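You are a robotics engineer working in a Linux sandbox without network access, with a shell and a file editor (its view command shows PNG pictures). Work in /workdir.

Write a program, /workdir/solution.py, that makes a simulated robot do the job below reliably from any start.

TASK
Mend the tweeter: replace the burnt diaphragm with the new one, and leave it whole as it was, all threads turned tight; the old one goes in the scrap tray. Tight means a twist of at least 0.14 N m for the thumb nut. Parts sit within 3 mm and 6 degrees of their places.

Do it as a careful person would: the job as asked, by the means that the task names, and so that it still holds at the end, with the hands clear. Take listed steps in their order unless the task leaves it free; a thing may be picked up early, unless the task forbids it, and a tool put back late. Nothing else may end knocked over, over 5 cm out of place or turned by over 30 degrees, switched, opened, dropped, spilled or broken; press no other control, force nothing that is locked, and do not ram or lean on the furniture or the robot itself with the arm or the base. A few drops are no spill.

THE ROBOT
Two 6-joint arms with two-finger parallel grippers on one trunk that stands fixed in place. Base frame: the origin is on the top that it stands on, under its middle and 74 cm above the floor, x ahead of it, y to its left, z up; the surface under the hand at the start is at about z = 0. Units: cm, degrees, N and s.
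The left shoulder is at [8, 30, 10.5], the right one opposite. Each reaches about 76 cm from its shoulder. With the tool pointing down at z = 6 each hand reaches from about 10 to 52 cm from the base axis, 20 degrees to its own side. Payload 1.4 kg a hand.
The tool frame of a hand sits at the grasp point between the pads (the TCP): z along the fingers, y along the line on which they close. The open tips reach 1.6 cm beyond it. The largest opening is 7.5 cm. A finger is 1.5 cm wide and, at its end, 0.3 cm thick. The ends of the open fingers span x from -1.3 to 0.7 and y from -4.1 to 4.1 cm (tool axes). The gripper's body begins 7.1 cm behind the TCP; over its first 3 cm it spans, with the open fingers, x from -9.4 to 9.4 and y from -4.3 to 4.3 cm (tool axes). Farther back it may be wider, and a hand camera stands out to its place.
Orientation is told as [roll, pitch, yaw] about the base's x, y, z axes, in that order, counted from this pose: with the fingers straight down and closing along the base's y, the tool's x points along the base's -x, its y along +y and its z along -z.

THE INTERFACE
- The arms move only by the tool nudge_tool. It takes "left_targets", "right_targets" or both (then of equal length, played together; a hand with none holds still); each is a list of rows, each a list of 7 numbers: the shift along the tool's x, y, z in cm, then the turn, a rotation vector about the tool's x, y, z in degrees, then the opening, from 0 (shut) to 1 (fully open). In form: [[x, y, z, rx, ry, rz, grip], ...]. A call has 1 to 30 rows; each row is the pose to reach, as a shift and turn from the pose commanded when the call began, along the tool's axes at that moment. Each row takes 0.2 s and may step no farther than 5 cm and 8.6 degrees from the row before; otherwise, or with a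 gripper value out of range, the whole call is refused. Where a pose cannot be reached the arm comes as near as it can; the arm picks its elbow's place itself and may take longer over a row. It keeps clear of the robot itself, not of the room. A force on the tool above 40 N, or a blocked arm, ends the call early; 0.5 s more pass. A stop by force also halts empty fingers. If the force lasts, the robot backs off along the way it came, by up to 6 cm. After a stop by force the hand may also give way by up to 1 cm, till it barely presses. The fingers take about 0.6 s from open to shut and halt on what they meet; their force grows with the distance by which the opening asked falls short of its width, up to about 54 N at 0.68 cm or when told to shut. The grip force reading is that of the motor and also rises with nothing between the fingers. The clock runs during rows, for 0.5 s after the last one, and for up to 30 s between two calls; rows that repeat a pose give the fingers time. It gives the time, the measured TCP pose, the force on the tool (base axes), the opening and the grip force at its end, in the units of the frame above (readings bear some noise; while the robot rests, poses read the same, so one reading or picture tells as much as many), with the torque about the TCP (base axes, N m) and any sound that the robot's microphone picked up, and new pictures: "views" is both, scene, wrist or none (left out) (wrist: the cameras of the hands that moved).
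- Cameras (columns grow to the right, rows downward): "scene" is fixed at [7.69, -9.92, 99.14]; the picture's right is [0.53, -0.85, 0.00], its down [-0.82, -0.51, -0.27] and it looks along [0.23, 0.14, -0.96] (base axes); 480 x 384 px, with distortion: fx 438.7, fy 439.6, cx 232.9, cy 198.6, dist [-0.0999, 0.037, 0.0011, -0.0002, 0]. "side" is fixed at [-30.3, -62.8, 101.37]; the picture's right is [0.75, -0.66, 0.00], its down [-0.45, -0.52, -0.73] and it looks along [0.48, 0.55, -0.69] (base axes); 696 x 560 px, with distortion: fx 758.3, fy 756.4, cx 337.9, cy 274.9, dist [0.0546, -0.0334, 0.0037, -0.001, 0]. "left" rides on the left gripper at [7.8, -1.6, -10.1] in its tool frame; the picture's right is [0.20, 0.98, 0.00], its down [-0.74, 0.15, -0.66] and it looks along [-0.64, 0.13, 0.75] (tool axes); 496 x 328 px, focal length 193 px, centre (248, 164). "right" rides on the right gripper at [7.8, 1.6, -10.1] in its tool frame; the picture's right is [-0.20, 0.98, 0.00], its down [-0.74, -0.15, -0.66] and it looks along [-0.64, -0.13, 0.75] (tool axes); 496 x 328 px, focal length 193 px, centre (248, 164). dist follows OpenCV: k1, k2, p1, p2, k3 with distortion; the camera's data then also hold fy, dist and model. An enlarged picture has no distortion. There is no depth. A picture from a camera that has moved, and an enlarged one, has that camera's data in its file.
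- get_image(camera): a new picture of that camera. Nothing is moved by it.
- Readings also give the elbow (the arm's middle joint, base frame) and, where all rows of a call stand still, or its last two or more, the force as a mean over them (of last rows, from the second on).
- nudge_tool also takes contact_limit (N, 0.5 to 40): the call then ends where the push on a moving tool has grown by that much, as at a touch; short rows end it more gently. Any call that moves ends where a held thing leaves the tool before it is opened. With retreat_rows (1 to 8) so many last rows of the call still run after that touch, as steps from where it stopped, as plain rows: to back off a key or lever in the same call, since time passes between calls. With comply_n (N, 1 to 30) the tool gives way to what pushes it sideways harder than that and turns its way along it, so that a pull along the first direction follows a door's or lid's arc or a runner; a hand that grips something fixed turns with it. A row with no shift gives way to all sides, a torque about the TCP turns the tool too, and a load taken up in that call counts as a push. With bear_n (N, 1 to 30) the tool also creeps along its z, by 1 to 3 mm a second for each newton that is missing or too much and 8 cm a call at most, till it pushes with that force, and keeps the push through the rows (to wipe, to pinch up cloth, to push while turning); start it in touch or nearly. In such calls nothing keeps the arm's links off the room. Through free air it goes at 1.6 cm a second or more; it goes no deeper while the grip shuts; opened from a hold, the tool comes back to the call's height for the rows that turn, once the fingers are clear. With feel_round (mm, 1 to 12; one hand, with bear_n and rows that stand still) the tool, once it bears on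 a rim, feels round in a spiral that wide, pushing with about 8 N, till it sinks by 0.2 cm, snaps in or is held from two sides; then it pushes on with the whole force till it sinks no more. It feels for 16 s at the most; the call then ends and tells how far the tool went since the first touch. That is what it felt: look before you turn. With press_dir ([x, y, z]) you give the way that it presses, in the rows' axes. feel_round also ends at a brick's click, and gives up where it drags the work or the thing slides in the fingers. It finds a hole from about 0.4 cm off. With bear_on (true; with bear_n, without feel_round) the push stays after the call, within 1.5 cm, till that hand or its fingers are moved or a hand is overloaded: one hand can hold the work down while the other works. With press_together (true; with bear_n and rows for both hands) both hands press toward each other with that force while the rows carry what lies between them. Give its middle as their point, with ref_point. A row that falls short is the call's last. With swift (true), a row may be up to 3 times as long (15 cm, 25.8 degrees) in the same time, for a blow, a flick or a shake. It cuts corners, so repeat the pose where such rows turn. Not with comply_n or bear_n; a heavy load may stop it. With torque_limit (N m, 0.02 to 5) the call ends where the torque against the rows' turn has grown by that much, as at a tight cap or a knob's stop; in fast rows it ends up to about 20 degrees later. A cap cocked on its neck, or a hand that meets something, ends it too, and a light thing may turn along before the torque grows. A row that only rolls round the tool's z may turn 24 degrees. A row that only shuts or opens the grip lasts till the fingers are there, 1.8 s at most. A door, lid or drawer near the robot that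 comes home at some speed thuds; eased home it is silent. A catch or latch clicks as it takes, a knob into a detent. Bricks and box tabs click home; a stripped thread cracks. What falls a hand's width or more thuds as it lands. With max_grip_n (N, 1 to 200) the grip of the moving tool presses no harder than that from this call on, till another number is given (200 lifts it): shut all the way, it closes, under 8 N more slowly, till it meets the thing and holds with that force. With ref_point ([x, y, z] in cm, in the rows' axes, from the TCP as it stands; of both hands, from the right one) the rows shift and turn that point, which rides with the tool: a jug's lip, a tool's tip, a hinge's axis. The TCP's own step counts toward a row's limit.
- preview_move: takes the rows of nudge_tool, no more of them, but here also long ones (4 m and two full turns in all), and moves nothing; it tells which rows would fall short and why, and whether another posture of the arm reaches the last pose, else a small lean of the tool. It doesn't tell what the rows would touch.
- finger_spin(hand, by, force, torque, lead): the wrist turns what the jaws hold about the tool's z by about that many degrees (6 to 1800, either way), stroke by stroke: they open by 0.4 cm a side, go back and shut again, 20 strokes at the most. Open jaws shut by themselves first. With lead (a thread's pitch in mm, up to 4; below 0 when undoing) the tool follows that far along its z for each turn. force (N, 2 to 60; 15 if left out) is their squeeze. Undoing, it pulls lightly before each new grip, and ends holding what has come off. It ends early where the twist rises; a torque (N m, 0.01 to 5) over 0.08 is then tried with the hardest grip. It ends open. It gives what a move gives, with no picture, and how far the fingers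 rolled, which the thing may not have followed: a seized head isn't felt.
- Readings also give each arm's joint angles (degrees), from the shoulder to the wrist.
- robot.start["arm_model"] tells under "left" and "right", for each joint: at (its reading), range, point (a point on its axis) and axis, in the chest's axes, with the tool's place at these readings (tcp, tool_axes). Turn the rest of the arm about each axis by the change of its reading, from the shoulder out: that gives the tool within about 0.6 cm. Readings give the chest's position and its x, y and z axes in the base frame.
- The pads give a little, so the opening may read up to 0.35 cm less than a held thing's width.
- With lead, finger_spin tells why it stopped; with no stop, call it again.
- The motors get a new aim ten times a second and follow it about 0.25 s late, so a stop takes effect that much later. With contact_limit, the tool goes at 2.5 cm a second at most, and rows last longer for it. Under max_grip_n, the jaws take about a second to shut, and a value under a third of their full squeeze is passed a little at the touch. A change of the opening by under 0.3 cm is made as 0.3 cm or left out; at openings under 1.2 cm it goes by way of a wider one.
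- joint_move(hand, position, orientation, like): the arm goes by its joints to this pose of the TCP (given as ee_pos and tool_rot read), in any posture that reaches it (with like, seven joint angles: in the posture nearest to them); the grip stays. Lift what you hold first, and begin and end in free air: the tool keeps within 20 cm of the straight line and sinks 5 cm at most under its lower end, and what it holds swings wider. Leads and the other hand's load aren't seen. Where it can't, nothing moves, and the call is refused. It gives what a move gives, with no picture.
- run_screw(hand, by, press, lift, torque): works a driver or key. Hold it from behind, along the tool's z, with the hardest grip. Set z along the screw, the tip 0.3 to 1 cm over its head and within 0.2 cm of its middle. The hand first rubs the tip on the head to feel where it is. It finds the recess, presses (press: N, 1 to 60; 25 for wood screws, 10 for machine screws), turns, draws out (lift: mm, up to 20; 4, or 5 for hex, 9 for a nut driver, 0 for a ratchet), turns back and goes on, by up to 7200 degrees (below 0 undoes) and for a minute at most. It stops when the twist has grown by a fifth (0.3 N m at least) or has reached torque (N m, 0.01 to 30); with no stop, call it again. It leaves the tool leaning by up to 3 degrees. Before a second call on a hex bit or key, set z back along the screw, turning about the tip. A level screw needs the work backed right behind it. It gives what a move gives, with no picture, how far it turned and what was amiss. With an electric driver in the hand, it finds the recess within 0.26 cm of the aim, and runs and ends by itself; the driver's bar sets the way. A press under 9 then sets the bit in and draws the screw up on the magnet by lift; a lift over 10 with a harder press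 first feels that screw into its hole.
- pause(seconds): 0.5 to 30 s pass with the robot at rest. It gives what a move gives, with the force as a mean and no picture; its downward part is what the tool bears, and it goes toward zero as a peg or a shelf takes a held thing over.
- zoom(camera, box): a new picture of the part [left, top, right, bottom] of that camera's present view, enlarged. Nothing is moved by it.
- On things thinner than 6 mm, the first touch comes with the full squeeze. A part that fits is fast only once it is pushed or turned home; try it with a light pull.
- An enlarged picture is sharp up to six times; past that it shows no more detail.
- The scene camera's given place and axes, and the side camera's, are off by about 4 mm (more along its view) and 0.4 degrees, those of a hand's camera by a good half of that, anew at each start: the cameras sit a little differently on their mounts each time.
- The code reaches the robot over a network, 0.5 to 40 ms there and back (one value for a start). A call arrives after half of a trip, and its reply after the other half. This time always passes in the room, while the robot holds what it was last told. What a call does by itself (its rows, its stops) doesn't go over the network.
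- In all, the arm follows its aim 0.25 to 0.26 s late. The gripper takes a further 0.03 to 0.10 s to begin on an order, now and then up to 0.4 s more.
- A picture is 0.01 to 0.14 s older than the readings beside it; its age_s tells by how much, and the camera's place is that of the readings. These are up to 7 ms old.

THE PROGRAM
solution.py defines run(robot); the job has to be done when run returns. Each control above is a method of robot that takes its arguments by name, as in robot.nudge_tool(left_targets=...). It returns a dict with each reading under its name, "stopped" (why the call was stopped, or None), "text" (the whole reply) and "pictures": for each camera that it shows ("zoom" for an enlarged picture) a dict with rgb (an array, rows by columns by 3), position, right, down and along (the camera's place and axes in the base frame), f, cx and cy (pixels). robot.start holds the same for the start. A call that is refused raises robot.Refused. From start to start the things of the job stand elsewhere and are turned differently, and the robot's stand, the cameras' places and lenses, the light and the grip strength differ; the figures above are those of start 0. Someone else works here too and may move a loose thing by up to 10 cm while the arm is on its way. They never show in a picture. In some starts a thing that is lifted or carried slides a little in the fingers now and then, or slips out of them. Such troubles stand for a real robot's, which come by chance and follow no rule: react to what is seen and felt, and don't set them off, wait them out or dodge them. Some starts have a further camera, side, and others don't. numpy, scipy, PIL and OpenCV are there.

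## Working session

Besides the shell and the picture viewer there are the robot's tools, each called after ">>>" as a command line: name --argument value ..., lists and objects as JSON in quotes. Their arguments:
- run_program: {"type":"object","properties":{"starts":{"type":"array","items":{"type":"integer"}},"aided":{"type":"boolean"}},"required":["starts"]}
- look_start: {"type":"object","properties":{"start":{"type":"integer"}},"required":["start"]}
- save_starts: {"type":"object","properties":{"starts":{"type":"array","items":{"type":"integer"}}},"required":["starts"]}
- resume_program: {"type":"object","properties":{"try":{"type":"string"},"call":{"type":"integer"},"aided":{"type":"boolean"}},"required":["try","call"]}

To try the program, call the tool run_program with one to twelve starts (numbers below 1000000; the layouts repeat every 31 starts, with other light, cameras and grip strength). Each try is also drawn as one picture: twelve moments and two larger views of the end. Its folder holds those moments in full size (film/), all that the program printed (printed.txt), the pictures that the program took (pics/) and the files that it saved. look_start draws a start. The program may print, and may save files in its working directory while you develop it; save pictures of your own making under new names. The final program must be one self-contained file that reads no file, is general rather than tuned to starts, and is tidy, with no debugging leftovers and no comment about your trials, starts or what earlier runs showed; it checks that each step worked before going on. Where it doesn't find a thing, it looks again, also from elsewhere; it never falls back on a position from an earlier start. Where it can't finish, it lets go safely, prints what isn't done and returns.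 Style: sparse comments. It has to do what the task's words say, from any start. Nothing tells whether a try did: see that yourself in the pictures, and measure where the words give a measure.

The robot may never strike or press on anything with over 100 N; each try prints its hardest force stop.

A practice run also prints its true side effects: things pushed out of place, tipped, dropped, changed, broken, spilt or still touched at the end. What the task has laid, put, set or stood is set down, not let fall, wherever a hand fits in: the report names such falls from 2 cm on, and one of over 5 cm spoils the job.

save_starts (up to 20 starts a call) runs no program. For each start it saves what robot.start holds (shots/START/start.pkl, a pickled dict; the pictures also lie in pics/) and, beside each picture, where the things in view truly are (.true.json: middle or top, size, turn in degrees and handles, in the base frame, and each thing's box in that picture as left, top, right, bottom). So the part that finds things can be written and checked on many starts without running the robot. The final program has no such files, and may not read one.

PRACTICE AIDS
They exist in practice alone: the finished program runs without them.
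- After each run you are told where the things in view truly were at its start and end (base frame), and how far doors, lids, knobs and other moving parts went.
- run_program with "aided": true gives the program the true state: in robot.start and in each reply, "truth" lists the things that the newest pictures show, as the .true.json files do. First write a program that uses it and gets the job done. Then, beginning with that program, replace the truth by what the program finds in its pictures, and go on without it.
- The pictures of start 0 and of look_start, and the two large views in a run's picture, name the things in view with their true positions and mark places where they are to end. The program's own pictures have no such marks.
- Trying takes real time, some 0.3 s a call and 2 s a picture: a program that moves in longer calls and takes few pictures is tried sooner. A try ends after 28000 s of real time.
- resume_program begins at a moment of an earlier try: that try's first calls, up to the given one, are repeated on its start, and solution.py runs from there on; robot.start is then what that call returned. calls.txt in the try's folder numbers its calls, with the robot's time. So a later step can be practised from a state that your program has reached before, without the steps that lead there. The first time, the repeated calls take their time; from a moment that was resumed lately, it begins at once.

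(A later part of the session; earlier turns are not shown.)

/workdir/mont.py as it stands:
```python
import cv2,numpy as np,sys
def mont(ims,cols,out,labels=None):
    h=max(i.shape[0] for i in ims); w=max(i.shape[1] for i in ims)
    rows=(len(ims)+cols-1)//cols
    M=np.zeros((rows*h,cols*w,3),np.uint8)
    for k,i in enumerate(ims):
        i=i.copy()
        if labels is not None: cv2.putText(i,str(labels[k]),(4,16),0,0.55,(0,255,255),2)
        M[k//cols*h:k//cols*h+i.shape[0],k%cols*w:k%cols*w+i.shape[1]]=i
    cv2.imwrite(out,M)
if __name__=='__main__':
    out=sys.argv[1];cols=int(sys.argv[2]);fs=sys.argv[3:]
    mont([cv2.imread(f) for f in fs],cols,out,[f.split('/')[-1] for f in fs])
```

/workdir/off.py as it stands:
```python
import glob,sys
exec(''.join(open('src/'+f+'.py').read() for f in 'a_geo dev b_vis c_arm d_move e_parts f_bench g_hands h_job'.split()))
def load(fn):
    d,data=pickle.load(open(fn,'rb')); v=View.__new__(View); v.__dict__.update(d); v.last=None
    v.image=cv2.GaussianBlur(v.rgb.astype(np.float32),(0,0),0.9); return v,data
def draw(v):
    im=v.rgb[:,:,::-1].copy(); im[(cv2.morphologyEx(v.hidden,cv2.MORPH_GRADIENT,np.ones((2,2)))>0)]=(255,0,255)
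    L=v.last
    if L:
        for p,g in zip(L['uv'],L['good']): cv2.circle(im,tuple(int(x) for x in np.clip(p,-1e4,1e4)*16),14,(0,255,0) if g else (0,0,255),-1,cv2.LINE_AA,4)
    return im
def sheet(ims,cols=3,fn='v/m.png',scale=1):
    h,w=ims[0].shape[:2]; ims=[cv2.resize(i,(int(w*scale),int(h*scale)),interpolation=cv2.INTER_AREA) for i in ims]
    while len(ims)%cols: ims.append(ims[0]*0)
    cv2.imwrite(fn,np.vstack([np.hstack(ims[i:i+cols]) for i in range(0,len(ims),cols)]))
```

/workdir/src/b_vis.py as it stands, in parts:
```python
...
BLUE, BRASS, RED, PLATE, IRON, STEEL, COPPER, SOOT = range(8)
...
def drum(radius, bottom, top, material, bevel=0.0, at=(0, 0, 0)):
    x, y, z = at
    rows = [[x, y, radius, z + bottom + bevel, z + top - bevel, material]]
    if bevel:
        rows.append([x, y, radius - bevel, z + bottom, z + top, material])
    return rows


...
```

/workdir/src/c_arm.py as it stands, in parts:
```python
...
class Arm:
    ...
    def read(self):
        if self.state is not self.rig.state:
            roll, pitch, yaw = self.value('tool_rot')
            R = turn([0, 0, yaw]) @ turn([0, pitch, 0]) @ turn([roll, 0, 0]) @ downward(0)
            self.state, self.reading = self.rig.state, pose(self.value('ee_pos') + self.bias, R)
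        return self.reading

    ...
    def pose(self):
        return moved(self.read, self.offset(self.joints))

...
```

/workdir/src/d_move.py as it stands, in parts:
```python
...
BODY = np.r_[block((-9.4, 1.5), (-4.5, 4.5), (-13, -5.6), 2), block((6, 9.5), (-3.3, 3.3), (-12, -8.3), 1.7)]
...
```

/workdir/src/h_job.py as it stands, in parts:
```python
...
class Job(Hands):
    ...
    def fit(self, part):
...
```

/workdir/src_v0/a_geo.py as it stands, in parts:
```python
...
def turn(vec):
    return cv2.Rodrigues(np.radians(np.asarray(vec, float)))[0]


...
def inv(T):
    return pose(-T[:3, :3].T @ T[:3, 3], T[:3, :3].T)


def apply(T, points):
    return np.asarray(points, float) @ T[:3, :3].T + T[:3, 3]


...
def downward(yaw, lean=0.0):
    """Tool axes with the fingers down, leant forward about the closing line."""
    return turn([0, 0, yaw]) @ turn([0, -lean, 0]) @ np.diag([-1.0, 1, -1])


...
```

```bash
cd /workdir; python3 mont.py v/m.png 3 runs/018_start{0,3,10,13,21,27}/bare.png; for s in 0 3 10 13 21 27; do echo == $s; grep -E '\] R (patches|tweeter|board|tray|find|spot|bare|see tray|TROUBLE)' runs/018_start$s/log.txt | sed 's/array//g' | cut -c1-190 | head -18; done
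```

```text
== 0
[7 5s] R patches tweeter [(0.33, ([32.25,  2.  ,  9.  ]))] s001_survey
[8 5s] R patches tweeter [(0.35, ([31.  ,  2.25,  9.  ])), (0.17, ([ 49., -10.,   9.])), (0.13, ([51.25,  4.  ,  9.  ]))] s002_survey
[9 5s] R tweeter 0.72 [31.25  2.12 -0.05] -0.07 s003_tweeter
[11 5s] R board 30.25 4945.88
[12 5s] R patches scrap tray [(0.23, ([ 36.  , -19.75,   2.8 ]))] s004_survey
[13 5s] R patches scrap tray [(0.17, ([ 36.25, -19.75,   2.8 ]))] s005_survey
[13 5s] R tray [ 36.   -19.75   1.1 ] 90.00
[14 5s] R patches new diaphragm [(0.22, ([25.75, 18.  ,  2.48]))] s006_survey
[15 5s] R patches new diaphragm [(0.26, ([25.  , 18.25,  2.48]))] s007_survey
[16 5s] R find new diaphragm 0.92 [25.08 18.42  1.7 ] s008_find
[62 111s] R spot thumb nut 2 [-7.75  8.88  1.1 ] 5.48 11
[66 125s] R bare 241 241 241 s017_bare
[66 125s] R spot thumb nut 2 [ 1.   12.63  1.1 ] 6.86 1
[68 128s] R bare 241 241 241 s018_bare
[68 128s] R spot thumb nut 2 [8.5  8.88 1.1 ] 6.86 0
[70 130s] R bare 241 241 241 s019_bare
[70 130s] R spot thumb nut 2 [12.25  0.13  1.1 ] 6.30 0
[72 132s] R bare 195 241 241 s020_bare
== 3
[7 4s] R patches tweeter [(0.16, ([47.25, -9.25,  9.  ])), (0.15, ([ 23.5, -11. ,   9. ]))] s001_survey
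[8 4s] R patches tweeter [(0.34, ([31.5 ,  2.75,  9.  ])), (0.12, ([ 50.25, -12.5 ,   9.  ]))] s002_survey
[9 4s] R tweeter 0.95 [31.28  2.52  0.17] 0.03 s003_tweeter
[11 4s] R board 30.22 4585.88
[12 4s] R patches scrap tray [(0.26, ([ 35.25, -19.75,   2.8 ]))] s004_survey
[13 4s] R patches scrap tray [(0.25, ([ 35.5, -19. ,   2.8]))] s005_survey
[13 4s] R tray [ 35.25 -19.75   1.1 ] 82.50
[14 4s] R patches new diaphragm [(0.28, ([25.25, 14.5 ,  2.48])), (0.1, ([ 28.75, -18.5 ,   2.48]))] s006_survey
[15 4s] R patches new diaphragm [(0.29, ([26.25, 14.75,  2.48])), (0.07, ([ 27.25, -20.  ,   2.48]))] s007_survey
[16 4s] R find new diaphragm 0.72 [26.21 14.82  1.7 ] s008_find
[60 107s] R spot thumb nut 2 [ 2.22 10.98  1.1 ] 6.61 3
[63 113s] R bare 241 241 241 s017_bare
[63 113s] R spot thumb nut 2 [9.72 9.73 1.1 ] 6.86 0
[65 115s] R bare 241 241 241 s018_bare
[65 115s] R spot thumb nut 2 [12.22 -0.27  1.1 ] 6.14 4
[67 117s] R bare 195 241 241 s019_bare
[67 117s] R spot thumb nut 2 [  4.72 -10.27   1.1 ] 5.55 10
[69 123s] R bare 241 241 241 s020_bare
== 10
[7 5s] R patches tweeter [(0.33, ([37.25, -6.75,  9.  ])), (0.15, ([ 54.25, -16.5 ,   9.  ]))] s001_survey
[8 5s] R patches tweeter [(0.34, ([37.  , -7.25,  9.  ])), (0.15, ([ 53.75, -20.25,   9.  ]))] s002_survey
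[9 5s] R tweeter 0.94 [36.6  -7.29  0.25] 0.09 s003_tweeter
[11 5s] R board 24.90 3957.50
[12 5s] R patches scrap tray [(0.24, ([ 38.75, -21.25,   2.8 ]))] s004_survey
[13 5s] R patches scrap tray [(0.24, ([ 37.75, -20.75,   2.8 ]))] s005_survey
[13 5s] R tray [ 37.75 -20.75   1.1 ] 0.00
[14 5s] R patches new diaphragm [(0.09, ([ 39.5 , -13.75,   2.48])), (0.07, ([ 48.25, -18.  ,   2.48]))] s006_survey
[15 5s] R patches new diaphragm [(0.28, ([33.75,  5.75,  2.48])), (0.07, ([ 33.  , -12.75,   2.48])), (0.07, ([ 28.5 , -22.  ,   2.48]))] s007_survey
[16 5s] R find new diaphragm 0.70 [33.89  5.87  1.7 ] s008_find
[64 112s] R spot thumb nut 3 [-10.6    4.54   1.1 ] 6.73 2
[66 117s] R bare 237 241 241 s017_bare
[66 117s] R spot thumb nut 3 [-18.1   -0.46   1.1 ] 6.86 0
[68 118s] R bare 0 241 241 s018_bare
[112 213s] R spot thumb nut 2 [ 4.4  10.79  1.1 ] 5.90 5
[115 222s] R bare 241 241 241 s025_bare
[115 222s] R spot thumb nut 2 [-9.35 14.54  1.1 ] 6.28 0
[117 224s] R bare 211 241 241 s026_bare
== 13
[7 5s] R patches tweeter [(0.36, ([31.  , 11.75,  9.  ])), (0.15, ([49.  , -1.75,  9.  ]))] s001_survey
[8 5s] R patches tweeter [] s002_survey
[9 5s] R tweeter 0.87 [30.99 11.81 -0.05] -0.40 s003_tweeter
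[11 5s] R board 30.51 4962.69
[12 5s] R patches scrap tray [(0.27, ([35.  , -9.75,  2.8 ]))] s004_survey
[13 5s] R patches scrap tray [(0.16, ([ 39.25, -11.5 ,   2.8 ]))] s005_survey
[13 5s] R tray [35.   -9.75  1.1 ] 90.00
[14 5s] R patches new diaphragm [(0.22, ([40.  , 38.75,  2.48])), (0.07, ([ 27.  , -10.25,   2.48]))] s006_survey
[15 5s] R patches new diaphragm [(0.29, ([40.5 , 39.25,  2.48])), (0.07, ([ 31.25, -13.5 ,   2.48])), (0.07, ([40.  ,  0.25,  2.48]))] s007_survey
[16 5s] R find new diaphragm 0.84 [40.49 39.06  1.73] s008_find
[64 112s] R spot thumb nut 2 [-3.74 11.69  1.1 ] 6.60 0
[66 117s] R bare 241 241 241 s017_bare
[66 117s] R spot thumb nut 2 [ 5.01 11.69  1.1 ] 6.86 0
[68 118s] R bare 241 241 241 s018_bare
[68 118s] R spot thumb nut 2 [ 0.01 20.44  1.1 ] 6.86 0
[70 120s] R bare 205 241 241 s019_bare
[70 120s] R spot thumb nut 2 [-9.99 19.19  1.1 ] 6.85 0
[72 122s] R bare 241 241 241 s020_bare
== 21
[7 5s] R patches tweeter [(0.36, ([30.5,  2.5,  9. ])), (0.17, ([47.25, -8.  ,  9.  ])), (0.12, ([50.25,  5.  ,  9.  ]))] s001_survey
[8 5s] R patches tweeter [(0.33, ([31.25,  3.  ,  9.  ])), (0.12, ([ 46.75, -10.  ,   9.  ]))] s002_survey
[9 5s] R tweeter 0.93 [30.73  2.56 -0.16] 0.00 s003_tweeter
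[11 5s] R board 13.77 1498.81
[12 5s] R patches scrap tray [(0.24, ([ 35. , -19. ,   2.8]))] s004_survey
[13 5s] R patches scrap tray [(0.25, ([ 35.25, -18.75,   2.8 ]))] s005_survey
[13 5s] R tray [ 35.25 -18.75   1.1 ] 90.00
[14 5s] R patches new diaphragm [(0.26, ([33.  , 14.25,  2.48])), (0.08, ([34.75, -9.25,  2.48])), (0.07, ([ 27.  , -18.5 ,   2.48]))] s006_survey
[15 5s] R patches new diaphragm [(0.29, ([33.75, 14.5 ,  2.48]))] s007_survey
[16 5s] R find new diaphragm 0.91 [33.67 14.58  1.7 ] s008_find
[59 108s] R spot thumb nut 2 [9.02 5.94 1.1 ] 5.65 8
[61 114s] R TROUBLE the thumb nut 2 slipped out of the fingers
[65 120s] R patches thumb nut 2 [(0.31, ([32.75, -5.75,  1.94])), (0.28, ([40.25, -1.25,  1.94])), (0.24, ([60.75,  7.75,  1.94])), (0.18, ([56.5 ,  4.  ,  1.94])), (0.17, ([54.  , -1.75,  1
[66 120s] R patches thumb nut 2 [(0.37, ([30.5 ,  0.75,  1.94])), (0.33, ([38.  ,  5.  ,  1.94])), (0.3, ([32.  ,  9.75,  1.94])), (0.26, ([57.75, 15.25,  1.94])), (0.22, ([55.25, -9.  ,  1.
[67 120s] R find thumb nut 2 0.69 [30.38  0.65  1.1 ] s019_find
[104 209s] R spot thumb nut 3 [-9.73 -6.56  1.1 ] 6.86 8
[107 215s] R bare 0 241 241 s024_bare
[153 314s] R spot thumb nut 1 [7.77 7.19 1.1 ] 5.87 3
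== 27
[7 5s] R patches tweeter [(0.21, ([31.5 , -7.75,  9.  ]))] s001_survey
[8 5s] R patches tweeter [(0.34, ([31.5, -8. ,  9. ])), (0.14, ([ 49.25, -21.  ,   9.  ]))] s002_survey
[9 5s] R tweeter 0.92 [31.18 -7.87  0.18] -0.07 s003_tweeter
[11 5s] R board 13.57 1549.56
[12 5s] R patches scrap tray [(0.21, ([ 35.  , -31.25,   2.8 ]))] s004_survey
[13 5s] R patches scrap tray [(0.24, ([ 35.25, -29.5 ,   2.8 ]))] s005_survey
[13 5s] R tray [ 35.25 -29.5    1.1 ] 90.00
[14 5s] R patches new diaphragm [(0.18, ([40.5 , 10.  ,  2.48])), (0.07, ([ 61.25, -24.  ,   2.48]))] s006_survey
[15 5s] R patches new diaphragm [(0.31, ([40.5 , 10.  ,  2.48])), (0.07, ([ 27.25, -27.75,   2.48]))] s007_survey
[16 5s] R find new diaphragm 0.38 [40.36  9.98  1.71] s008_find
[17 5s] R find new diaphragm 0.51 [40.35  9.87  1.71] s009_find
[62 111s] R spot thumb nut 3 [  2.32 -11.13   1.1 ] 6.06 0
[65 116s] R bare 0 241 241 s018_bare
[112 215s] R spot thumb nut 2 [-8.93  6.37  1.1 ] 5.94 4
[114 220s] R bare 0 241 241 s025_bare
[158 315s] R spot thumb nut 1 [ 7.32 -8.63  1.1 ] 6.48 6
[161 322s] R bare 0 241 241 s032_bare
[179 339s] R spot back cover [-7.68 -9.88  1.1 ] 6.85 0
```

View /workdir/v/m.png

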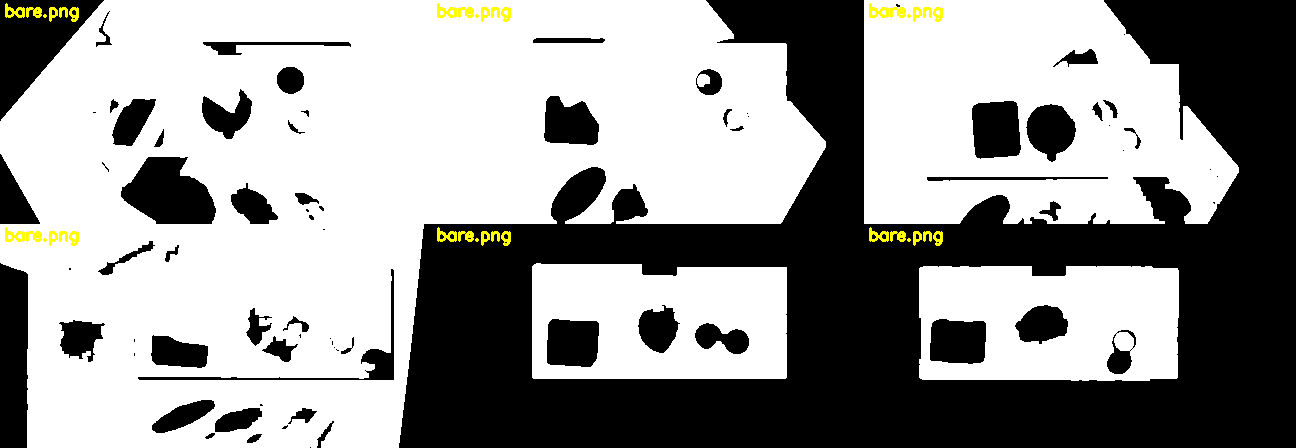

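```bash
cd /workdir; cat > t.py <<'EOF'
import cv2,numpy as np
from mont import mont
ims=[cv2.resize(cv2.imread(f'runs/018_start{s}/s00{k}_survey.jpg'),(360,288),interpolation=cv2.INTER_AREA) for s in (0,3,10,13,21,27) for k in (1,2)]
mont(ims,4,'v/m.png')
EOF
python3 t.py
```

```text
(no output)
```

View /workdir/v/m.png

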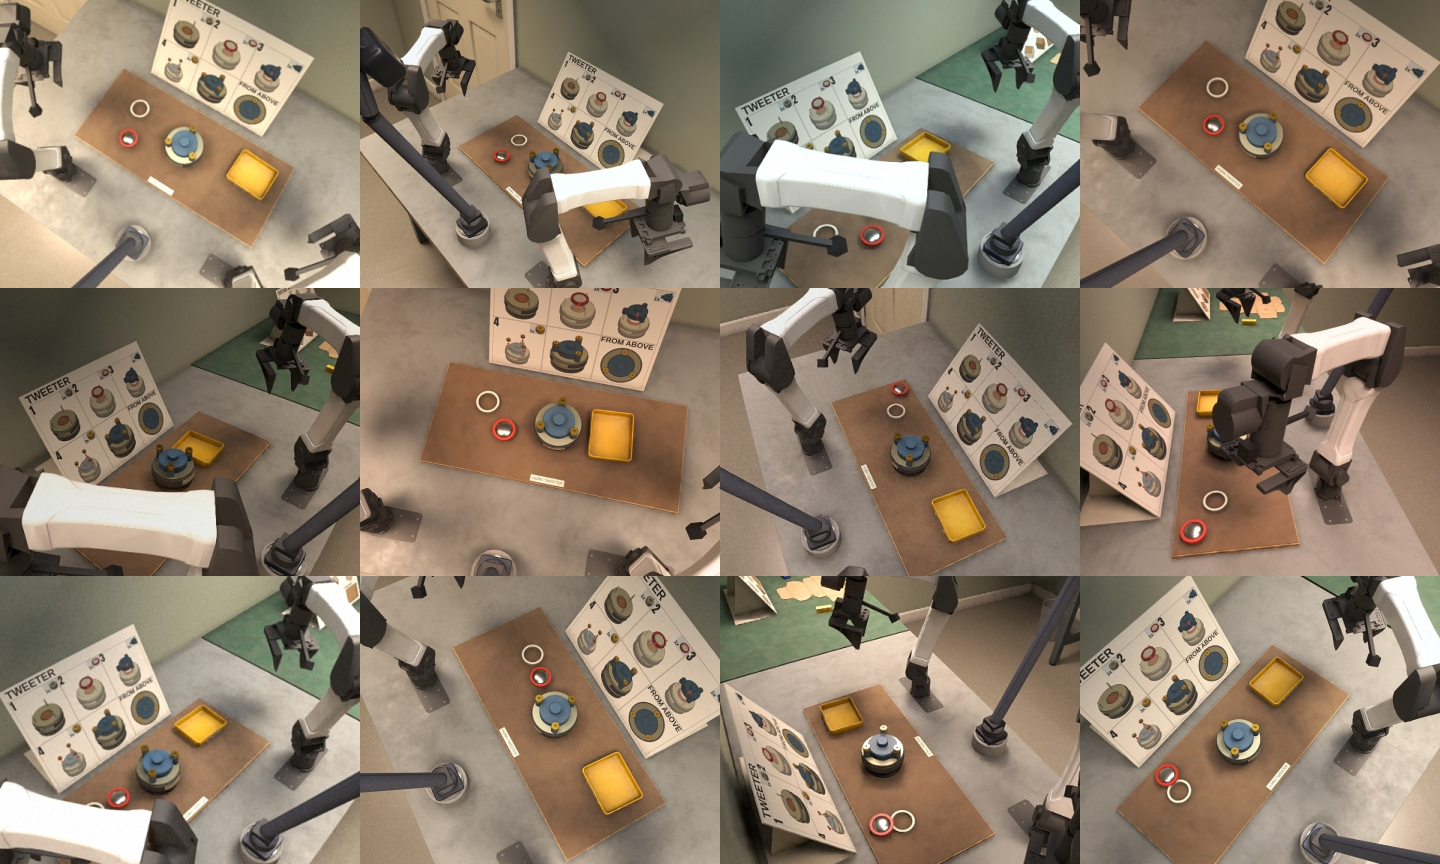

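```bash
cd /workdir; c(){ cut -c1-${1:-230}; }; grep -B7 'TROUBLE the thumb nut 2 slipped' runs/018_start21/log.txt | c 330; echo; grep -B9 'TROUBLE the fingers missed the back' runs/018_start10/log.txt | c; echo;  grep -B7 'TROUBLE the fingers missed' runs/018_start3/log.txt | c; echo; grep -E 'see tray|down burnt|exam burnt' runs/018_start*/log.txt | sed 's/array//g' | c; grep -h 'stopped' runs/018_start*/log.txt | grep -v 'torque grew' | c 330
```

```text
[57 107s]     . nudge_ l 1>[-0.09 -0.   -0.59  0.    0.    0.    0.  ]  p [28.37  5.52 12.75] [-0.4 -8.7 63.6] F [-0.9, 1.3, -0.8] Tz 0.01 gap 1.78 31.50 q 80.70 108.30  
[58 108s]     . nudge_ l 1>[-0.05 -0.   -0.3   0.    0.    0.    0.  ]  p [28.41  5.51 13.12] [-0.5 -8.6 63.6] F [-1.2, 1.9, -1.4] Tz -0.07 gap 1.78 31.10 q 81.50 108.30  
[59 108s] R inhand thumb nut 2 0.96 [-0.06 -0.07  0.08  0.41 -0.98 -0.02] s016_held
[59 108s] R spot thumb nut 2 [9.02 5.94 1.1 ] 5.65 8
[59 108s] travel left 22 [39.67  8.61  7.54] 14.05
[60 112s]     . nudge_ l 20>[ -6.68  -9.41   4.43  20.44  -2.06 118.62   0.  ]  p [31.79  5.91 14.29] [-1.4 -4.4  3.7] F [1.6, -1.6, 1.2] Tz -0.03 gap 0.00 0.00 q 80.20 42.70 stopped in row 10 (left hand): the held thing left the tool; the commanded pose is now the measured one stopped in row 10 (left hand): the held thing left 
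[61 114s]     . pause r  {'seconds': 1.0} p [ 23.02 -41.55  19.94] [  1.3 -16.  -35.1] F [-0.5, 0.1, 0.5] Tz 0.01 gap 7.51 0.00 q 79.80 -0.10  left_mean force: [-1.08, 0.83, -0.51] | right_mean force: [-0.24, -0.13, 0.03]
[61 114s] R TROUBLE the thumb nut 2 slipped out of the fingers

[266 432s]     . nudge_ r 2>[ 0.48  0.26  1.56 -0.66  0.17 -0.07  0.64]  p [ 17.52 -16.26   6.76] [ -5.2 -17.2  50.4] F [-0.2, 0.3, 1.2] Tz -0.01 gap 4.86 0.00 q 52.40 4.50  right hand out of reach, approached as far as the arm ca
[267 433s]     . nudge_ r 2>[ 0.47  0.27  1.57 -0.6   0.15 -0.04  0.64]  p [ 17.52 -16.26   6.76] [ -5.2 -17.2  50.4] F [-0.4, 0.6, 0.4] Tz -0.03 gap 4.86 0.00 q 52.40 4.50  right hand out of reach, approached as far as the arm ca
[268 434s]     . nudge_ r 2>[ 0.47  0.27  1.57 -0.6   0.15 -0.04  0.64]  p [ 17.52 -16.26   6.76] [ -5.2 -17.2  50.3] F [-1.4, 0.2, 0.7] Tz 0.00 gap 4.86 0.10 q 52.40 4.50  right hand out of reach, approached as far as the arm can
[269 434s]     . nudge_ r 2>[ 0.47  0.27  1.57 -0.63  0.15 -0.13  0.64]  p [ 17.52 -16.27   6.75] [ -5.2 -17.2  50.3] F [-0.5, 0.5, 0.6] Tz -0.01 gap 4.86 0.10 q 52.40 4.50  right hand out of reach, approached as far as the arm ca
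[270 435s]     . nudge_ r 2>[ 0.46  0.27  1.56 -0.63  0.15 -0.13  0.64]  p [ 17.52 -16.27   6.75] [ -5.2 -17.2  50.3] F [-0.8, 0.3, 0.7] Tz -0.07 gap 4.86 0.10 q 52.40 4.50  right hand out of reach, approached as far as the arm ca
[271 435s] R exam back cover 0.91 [-0.01 -0.   -0.   -0.06  0.02 -0.  ] s074_ex
[271 435s] R took back cover [ 0.08 -0.09  1.63 -0.22 -0.6  -0.26]
[272 438s]     . nudge_ r 2>[0. 0. 0. 0. 0. 0. 0.] {'max_grip_n': 45} p [ 17.49 -16.2    6.71] [ -4.9 -17.6  50.4] F [-0.5, -1.0, -0.5] Tz -0.02 gap 0.00 1.30 q 52.00 4.40  left_mean force: [-0.02, 0.12, -0.06] | right_mean force:
[273 439s]     . nudge_ r 2>[0.   0.   0.   0.   0.   0.   0.64]  p [ 17.49 -16.21   6.71] [ -5.  -17.6  50.4] F [-0.1, -0.5, -0.1] Tz -0.01 gap 4.81 0.00 q 52.00 4.40  left_mean force: [-0.02, -0.07, -0.11] | right_mean force: [-
[273 439s] R TROUBLE the fingers missed the back cover

[339 493s]     . nudge_ l 1>[ 0.03 -0.08  0.51  1.03  0.34  0.04  0.43]  p [46.72  9.12  2.73] [ -2.7 -11.6 -27.2] F [-15.3, 1.9, 22.0] Tz 0.26 gap 3.15 0.00 q 58.90 -1.00  
[340 494s]     . nudge_ l 1>[ 0.03 -0.14  0.4   0.93  0.23  0.05  0.43]  p [46.61  9.09  2.35] [ -3.3 -10.9 -27.1] F [-15.3, 2.3, 23.9] Tz 0.24 gap 3.11 0.00 q 59.30 -1.00  
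[341 495s]     . nudge_ l 1>[-0.14 -0.08  0.04  0.35 -0.47  0.2   0.43]  p [46.59  9.05  2.36] [ -3.7 -10.8 -27.3] F [-15.4, 3.9, 23.6] Tz 0.28 gap 3.11 0.00 q 59.50 -1.30  
[342 495s] R exam thumb nut 1 0.96 [-0.18  0.08 -0.95 -0.55 -2.21  0.14] s101_ex
[342 495s] R took thumb nut 1 [ 0.09 -0.    1.03  0.17  0.57 -0.09]
[343 496s]     . nudge_ l 2>[0. 0. 0. 0. 0. 0. 0.] {'max_grip_n': 30} p [46.57  9.01  2.53] [ -3.6 -11.  -27.3] F [-0.2, -0.5, 2.2] Tz 0.01 gap 2.52 0.10 q 59.40 -1.20 stopped in row 1 (left hand): the force on the tool passed its
[344 496s]     . nudge_ l 2>[0.   0.   0.   0.   0.   0.   0.43]  p [46.44  8.87  2.56] [ -3.9 -10.9 -27.8] F [-1.6, -1.2, 4.0] Tz -0.12 gap 3.18 0.10 q 59.60 -1.60  left_mean force: [-1.06, -2.23, 3.49] | right_mean force: [-0.33
[344 496s] R TROUBLE the fingers missed the thumb nut 1

runs/018_start0/log.txt:[241 436s] R see tray [(0.26, ([ 35. , -20. ,   2.8]), np.float64(90.0))] s055_tray
runs/018_start0/log.txt:[243 438s] R see tray [(0.27, ([ 34.75, -20.  ,   2.8 ]), np.float64(90.0))] s056_tray
runs/018_start0/log.txt:[247 443s] R down burnt diaphragm [ 0.03  0.09  0.11 -0.04 -0.07 -0.01]
runs/018_start0/log.txt:[250 445s] R exam burnt diaphragm 1.00 [ 0.16  0.13 -0.25 -0.6   1.14  0.  ] s058_ex
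runs/018_start10/log.txt:[216 387s] R see tray [(0.25, ([ 37.5 , -20.75,   2.8 ]), np.float64(0.0))] s053_tray
runs/018_start10/log.txt:[219 391s] R down burnt diaphragm [-0.08  0.05  0.14  0.23  0.13 -0.12]
runs/018_start10/log.txt:[222 394s] R exam burnt diaphragm 1.00 [-0.07  0.06 -0.11 -1.    0.44 -0.01] s055_ex
runs/018_start21/log.txt:[200 369s] R see tray [(0.26, ([ 35. , -19. ,   2.8]), np.float64(90.0))] s047_tray
runs/018_start21/log.txt:[203 373s] R down burnt diaphragm [0.06 0.06 0.29 0.26 0.24 0.19]
runs/018_start21/log.txt:[206 375s] R exam burnt diaphragm 1.00 [ 0.14  0.06 -0.16  0.12  0.66 -0.  ] s049_ex
runs/018_start27/log.txt:[204 369s] R see tray [(0.25, ([ 35. , -29.5,   2.8]), np.float64(90.0))] s048_tray
runs/018_start27/log.txt:[208 374s] R down burnt diaphragm [-0.11  0.05  0.24 -0.07 -0.17  0.13]
runs/018_start27/log.txt:[211 376s] R exam burnt diaphragm 1.00 [-0.05  0.07 -0.32 -0.56  0.83 -0.  ] s050_ex
runs/018_start3/log.txt:[226 391s] R see tray [(0.23, ([ 37. , -18. ,   2.8]), np.float64(0.0))] s057_tray
runs/018_start3/log.txt:[228 395s] R see tray [(0.2, ([ 35. , -22.5,   2.8]), np.float64(0.0)), (0.14, ([ 35.5, -11.5,   2.8]), np.float64(90.0))] s058_tray
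runs/018_start3/log.txt:[230 396s] R see tray [(0.28, ([ 36.  , -22.75,   2.8 ]), np.float64(0.0))] s059_tray
runs/018_start3/log.txt:[232 398s] R see tray [(0.29, ([ 36.25, -22.75,   2.8 ]), np.float64(0.0))] s060_tray
runs/018_start3/log.txt:[239 405s] R down burnt diaphragm [ 0.1  -0.1   0.88 -0.31 -0.2  -0.17]
runs/018_start3/log.txt:[240 407s] R down burnt diaphragm [ 0.11 -0.06  0.83 -0.09 -0.19 -0.21]
runs/018_start3/log.txt:[241 409s] R down burnt diaphragm [ 0.11 -0.04  0.83  0.06 -0.29 -0.29]
runs/018_start3/log.txt:[244 411s] R exam burnt diaphragm 0.51 [  0.9   -1.32   0.07 -12.36   0.34  -0.06] s063_ex
[216 400s]     . nudge_ l 1>[-0.04 -0.15  1.14 -0.04  0.53 -0.22  0.  ]  p [9.79 0.48 7.4 ] [  0.3 -11.1 -81.3] F [-0.1, 1.9, -2.0] Tz 0.00 gap 2.90 41.80 q 53.90 1.50 stopped in row 1 (left hand): the force on the tool passed its limit at 42 N (the readings are from after the stop); the commanded pose is now the measured one st
[216 366s]     . nudge_ l 2>[ 1.1   0.16  3.39 -0.21  0.58 -0.17  0.  ]  p [10.52 15.09  9.06] [ -2.6 -14.6 -64.6] F [6.6, -10.4, 15.9] Tz -0.09 gap 2.90 43.20 q 62.00 5.60 stopped in row 2 (left hand): the force on the tool passed its limit at 58 N (the readings are from after the stop); the commanded pose is now the measured o
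[60 112s]     . nudge_ l 20>[ -6.68  -9.41   4.43  20.44  -2.06 118.62   0.  ]  p [31.79  5.91 14.29] [-1.4 -4.4  3.7] F [1.6, -1.6, 1.2] Tz -0.03 gap 0.00 0.00 q 80.20 42.70 stopped in row 10 (left hand): the held thing left the tool; the commanded pose is now the measured one stopped in row 10 (left hand): the held thing left 
[343 496s]     . nudge_ l 2>[0. 0. 0. 0. 0. 0. 0.] {'max_grip_n': 30} p [46.57  9.01  2.53] [ -3.6 -11.  -27.3] F [-0.2, -0.5, 2.2] Tz 0.01 gap 2.52 0.10 q 59.40 -1.20 stopped in row 1 (left hand): the force on the tool passed its limit at 40 N (the readings are from after the stop); the commanded pose is now the measured one le
```

```bash
cd /workdir; r=runs/018_start3; python3 mont.py v/m.png 3 $r/s057_tray.jpg $r/s058_tray.jpg $r/s059_tray.jpg runs/018_start21/s019_find.jpg runs/018_start27/s048_tray.jpg runs/018_start27/s009_find.jpg; grep -h 'R inhand' runs/018*/log.txt | awk '{print}' | python3 -c "
import sys,re,numpy as np
for l in sys.stdin:
    m=re.search(r'inhand (.*?) (\d\.\d\d) \[(.*?)\]',l); v=np.array(m[3].split(),float)
    if float(m[2])<.75 or np.abs(v[:3]).max()>.22 or np.abs(v[3:5]).max()>3.5: print(l.strip())
"
```

```text
[122 244s] R inhand thumb nut 3 0.71 [-0.03  0.   -0.    0.09 -0.04  0.  ] s029_held
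[239 432s] R inhand burnt diaphragm 0.69 [-0.02  0.01  0.04  0.2   0.66  0.02] s054_held
[302 494s] R inhand back cover 0.98 [ 0.05  0.05 -0.4   3.08 -1.87 -0.67] s080_held
[165 324s] R inhand thumb nut 1 0.72 [ 0.07 -0.1  -0.    1.46 -0.49 -0.03] s033_held
[214 383s] R inhand burnt diaphragm 0.71 [-0.05 -0.05  0.07  0.18  0.62  0.01] s052_held
[198 365s] R inhand burnt diaphragm 0.69 [-0.08  0.03  0.12  0.19  0.33  0.01] s046_held
[201 369s] R inhand burnt diaphragm 0.64 [-0.02  0.    0.02 -0.02  0.34  0.  ] s048_held
[221 393s] R inhand new diaphragm 0.73 [-0.01 -0.01  0.    0.02  0.2   0.  ] s055_held
[202 365s] R inhand burnt diaphragm 0.69 [-0.08  0.07  0.02 -0.09  0.58 -0.  ] s047_held
[205 369s] R inhand burnt diaphragm 0.66 [-0.    0.    0.    0.02  0.21  0.  ] s049_held
[222 389s] R inhand new diaphragm 0.65 [ 0.18 -0.04  0.1   0.49  2.06 -0.01] s054_held
[225 392s] R inhand new diaphragm 0.73 [-0.02 -0.03  0.01 -0.09  0.13 -0.  ] s056_held
[228 394s] R inhand new diaphragm 0.68 [ 0.01 -0.   -0.01  0.05  0.08 -0.  ] s058_held
[235 399s] R inhand new diaphragm 0.67 [ 0.01 -0.01  0.    0.01 -0.04 -0.  ] s060_held
[239 402s] R inhand new diaphragm 0.60 [ 0.02  0.03 -0.01  0.12 -0.01 -0.  ] s062_held
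[240 402s] R inhand new diaphragm 0.66 [ 0.05  0.09 -0.04  0.19 -0.15  4.25] s063_held
[243 404s] R inhand new diaphragm 0.58 [-0.03 -0.05  0.04 -0.58  0.32  0.01] s065_held
[244 404s] R inhand new diaphragm 0.55 [ 0.08  0.1  -0.05 -0.23  0.22  4.31] s066_held
[223 387s] R inhand burnt diaphragm 0.59 [ 0.02 -0.1   0.03  0.8  -0.15 -0.  ] s055_held
[224 387s] R inhand burnt diaphragm 0.68 [ 0.03 -0.13 -0.03  0.73 -0.21  0.13] s056_held
[233 398s] R inhand burnt diaphragm 0.35 [-0.35  0.41  0.08 -0.15  1.43 -0.03] s061_held
[234 398s] R inhand burnt diaphragm 0.57 [-0.56  0.89  0.34  0.22  1.49  9.7 ] s062_held
[304 468s] R inhand back cover 0.98 [-0.01 -0.01 -0.32 -0.23 -0.65 -3.22] s088_held
```

View /workdir/v/m.png

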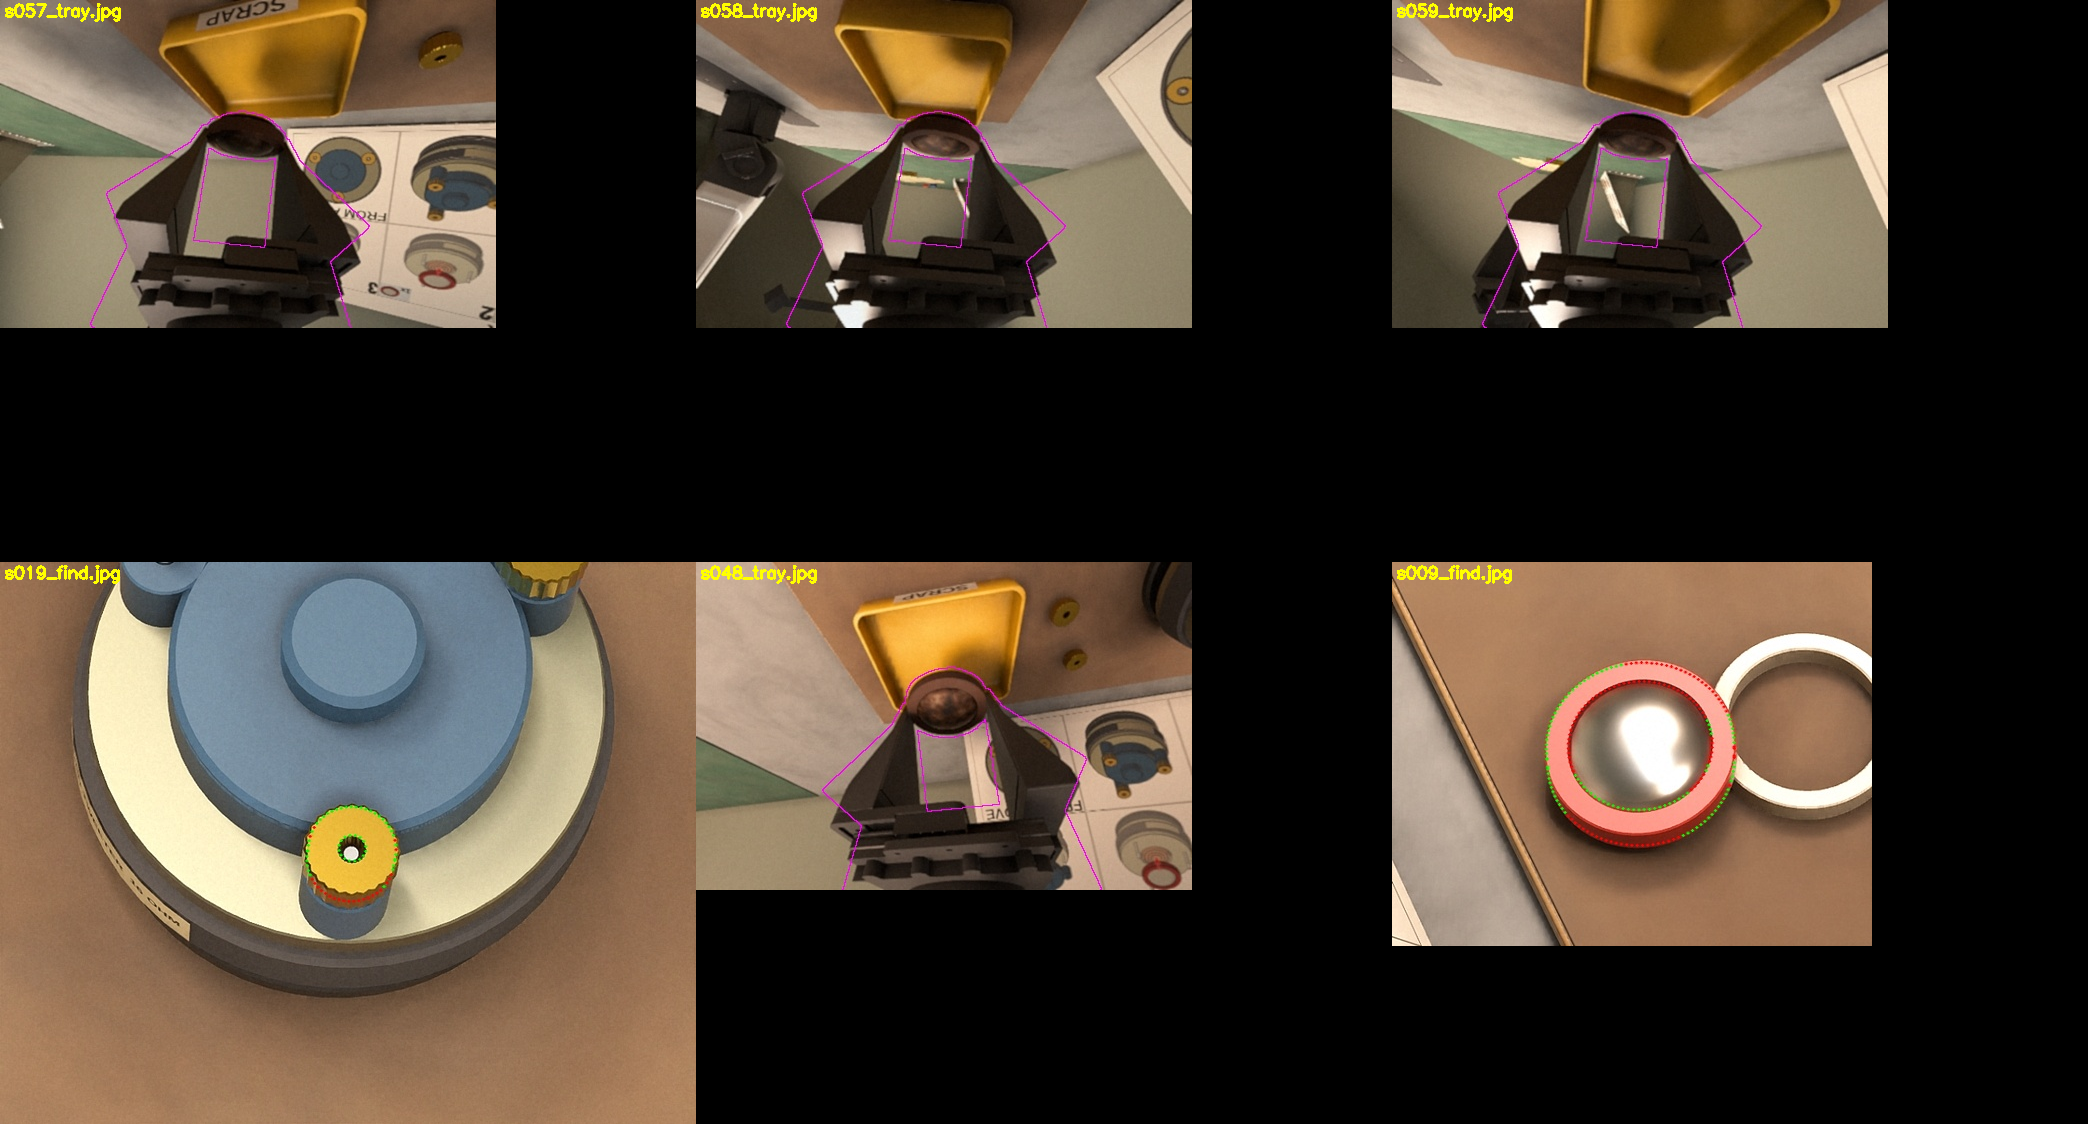

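```bash
cd /workdir; r=runs/018_start27; grep -E 'R (exam|inhand) (new|burnt)' $r/log.txt | cut -c1-110; ls $r/*held.jpg | wc -l; python3 mont.py v/m.png 3 $r/s047_held.jpg $r/s052_ex.jpg $r/s056_held.jpg $r/s060_held.jpg $r/s065_held.jpg runs/018_start0/s029_held.jpg
```

```text
[202 365s] R inhand burnt diaphragm 0.69 [-0.08  0.07  0.02 -0.09  0.58 -0.  ] s047_held
[205 369s] R inhand burnt diaphragm 0.66 [-0.    0.    0.    0.02  0.21  0.  ] s049_held
[211 376s] R exam burnt diaphragm 1.00 [-0.05  0.07 -0.32 -0.56  0.83 -0.  ] s050_ex
[215 383s] R exam new diaphragm 0.94 [-0.01  0.33  0.45  0.67  2.62  0.  ] s051_ex
[217 384s] R exam new diaphragm 0.89 [-0.16  0.13 -0.06  0.62  2.36  0.01] s052_ex
[219 385s] R exam new diaphragm 0.73 [-0.11  0.01 -0.    0.4   2.3   0.04] s053_ex
[222 389s] R inhand new diaphragm 0.65 [ 0.18 -0.04  0.1   0.49  2.06 -0.01] s054_held
[225 392s] R inhand new diaphragm 0.73 [-0.02 -0.03  0.01 -0.09  0.13 -0.  ] s056_held
[228 394s] R inhand new diaphragm 0.68 [ 0.01 -0.   -0.01  0.05  0.08 -0.  ] s058_held
[235 399s] R inhand new diaphragm 0.67 [ 0.01 -0.01  0.    0.01 -0.04 -0.  ] s060_held
[239 402s] R inhand new diaphragm 0.60 [ 0.02  0.03 -0.01  0.12 -0.01 -0.  ] s062_held
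[240 402s] R inhand new diaphragm 0.66 [ 0.05  0.09 -0.04  0.19 -0.15  4.25] s063_held
[243 404s] R inhand new diaphragm 0.58 [-0.03 -0.05  0.04 -0.58  0.32  0.01] s065_held
[244 404s] R inhand new diaphragm 0.55 [ 0.08  0.1  -0.05 -0.23  0.22  4.31] s066_held
[248 406s] R exam new diaphragm 0.93 [-0.   -0.04  0.04 -0.61  0.03  0.  ] s068_ex
42
```

View /workdir/v/m.png

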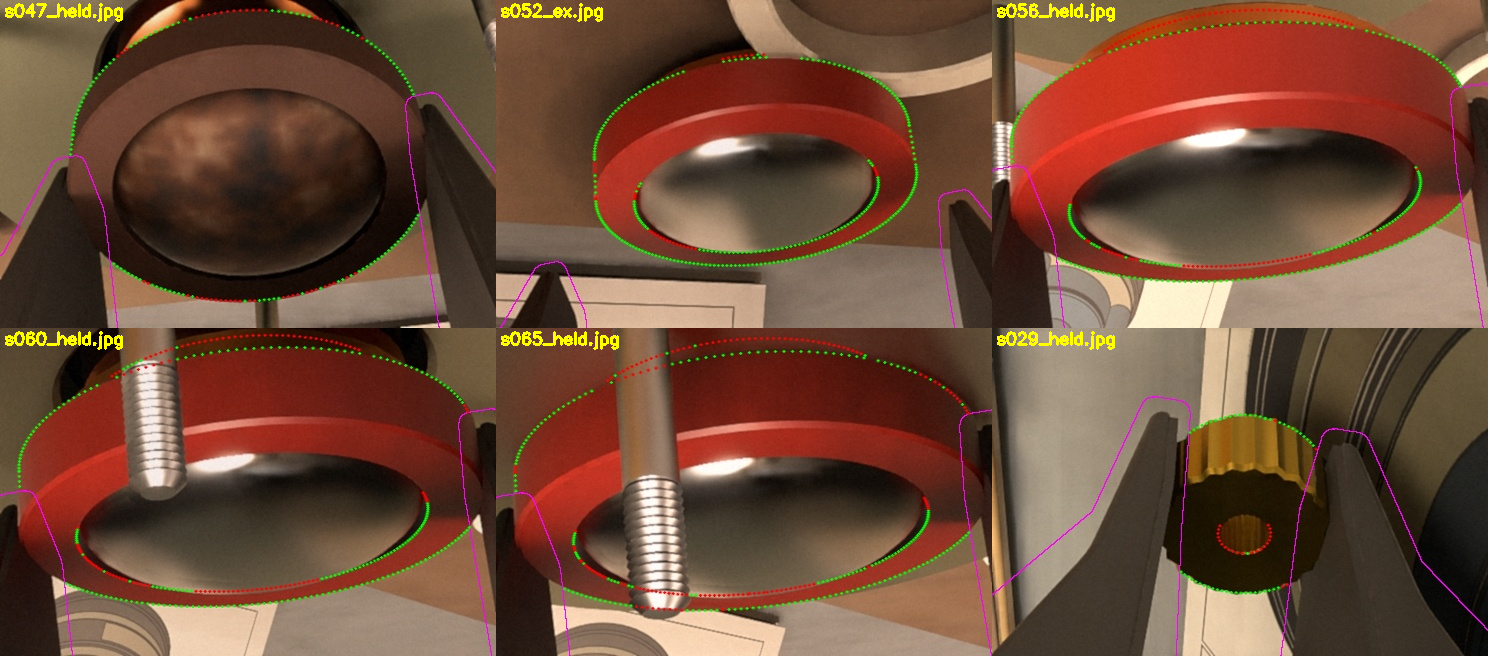

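```bash
cd /workdir
cat > t.py <<'EOF'
exec(open('off.py').read())
import json
# coil size
res=[]
for f in sorted(glob.glob('runs/018_start*/s*_held.pkl')):
    v,(name,mount,held)=load(f)
    if 'diaph' not in name: continue
    row=[]
    for r,d in ((2.15,.6),(2.2,.6),(2.25,.6),(2.3,.6),(2.25,.7)):
        shape=drum(2.87,0,.89,RED)+drum(r,-d,.1,COPPER)+drum(1,.5,1.3,RED)
        T,q=v.fit(shape,inv(mount)@held,[.15]*3+[3]*3,(18,12,8,5,3,3),(0,0,.7)); L=v.last; m=L['own']==COPPER
        row.append(np.median(L['miss'][m]) if m.any() else np.nan)
    res.append(row+[q])
print(np.array(res)[::4]); print(np.nanmedian(res,0))
st=pickle.load(open('shots/0/start.pkl','rb')); m=st['arm_model']['right']; print(np.array(m['point']),np.array(m['range']))
G=pose([17.52,-16.26,6.76],turn([0,0,50.4])@turn([0,-17.2,0])@turn([-5.2,0,0])@downward(0)); P=apply(G,BODY); d=np.hypot(*(P[:,:2]-[8,-30]).T); print(d.min(),P[d.argmin()])
G=pose([9.79,.48,7.4],turn([0,0,-81.3])@turn([0,-11.1,0])@downward(0)); P=apply(G,BODY); d=np.hypot(*(P[:,:2]).T); print(d.min(),P[d.argmin()])
print(np.array([[*pickle.load(open(f'shots/{s}/start.pkl','rb'))['pictures']['scene']['position'],'side' in pickle.load(open(f'shots/{s}/start.pkl','rb'))['pictures']] for s in range(31)]).round().T)
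EOF
python3 t.py
```

```text
[[  nan   nan   nan   nan   nan  0.69]
 [  nan   nan   nan   nan   nan  0.99]
 [  nan   nan   nan   nan   nan  0.7 ]
 [  nan   nan   nan   nan   nan  0.99]
 [  nan   nan   nan   nan   nan  0.69]
 [  nan   nan   nan   nan   nan  1.  ]
 [  nan   nan   nan   nan   nan  0.69]
 [ 1.37  3.77  2.24 -0.13 -2.61  0.82]
 [-2.39 -2.04 -0.83 -0.18 -0.7   0.6 ]
 [ 2.98  0.77  0.14 -0.02 -0.56  0.39]
 [  nan   nan   nan   nan   nan  0.99]]
[ 1.99  2.33  0.8  -0.14 -1.99  0.97]
[[  6.   -30.    -4.09]
 [  8.   -29.99   0.  ]
 [  8.   -29.99   0.  ]
 [ 19.12 -29.95  23.95]
 [ 44.21 -29.86  26.56]
 [ 48.19 -29.85  19.18]
 [ 44.26 -29.85  15.63]] [[-148.  173.]
 [ -88.  118.]
 [   0.    0.]
 [   2.  175.]
 [ -88.   88.]
 [   2.  178.]
 [-118.  118.]]
4.032991212627954 [ 11.12 -27.45  15.65]
5.251267912696333 [ 5.17  0.91 14.77]
[[  8.  -3.  -4. -12.  -0.  -8.   3.   9.  -3. -23.  -8. -10. -21.   3.  -3.  -9.  19. -18.   3.  -7.  -9. -11. -14.  -2.   0.  -1.  -8.  58.  -8.  10.  -6.]
 [-10. -43.  40.  51.  53. -39. -49.  21. -51.  51.  49.  39. -49. -38. -38.   0.  -0. -49. -39. -51. -47.  39.  36. -48. -35. -45.  42.  50.  40.  -9. -50.]
 [ 99.  82.  88.  71.  78.  84.  86.  96.  76.  62.  72.  85.  67.  91.  85.  64. 106.  67.  89.  73.  77.  81.  87.  82.  84.  78.  80.  80.  86. 103.  77.]
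 [  1.   1.   1.   1.   1.   1.   1.   1.   1.   1.   1.   1.   1.   1.   1.   1.   1.   1.   1.   1.   1.   1.   1.   1.   1.   1.   1.   1.   1.   1.   1.]]
```

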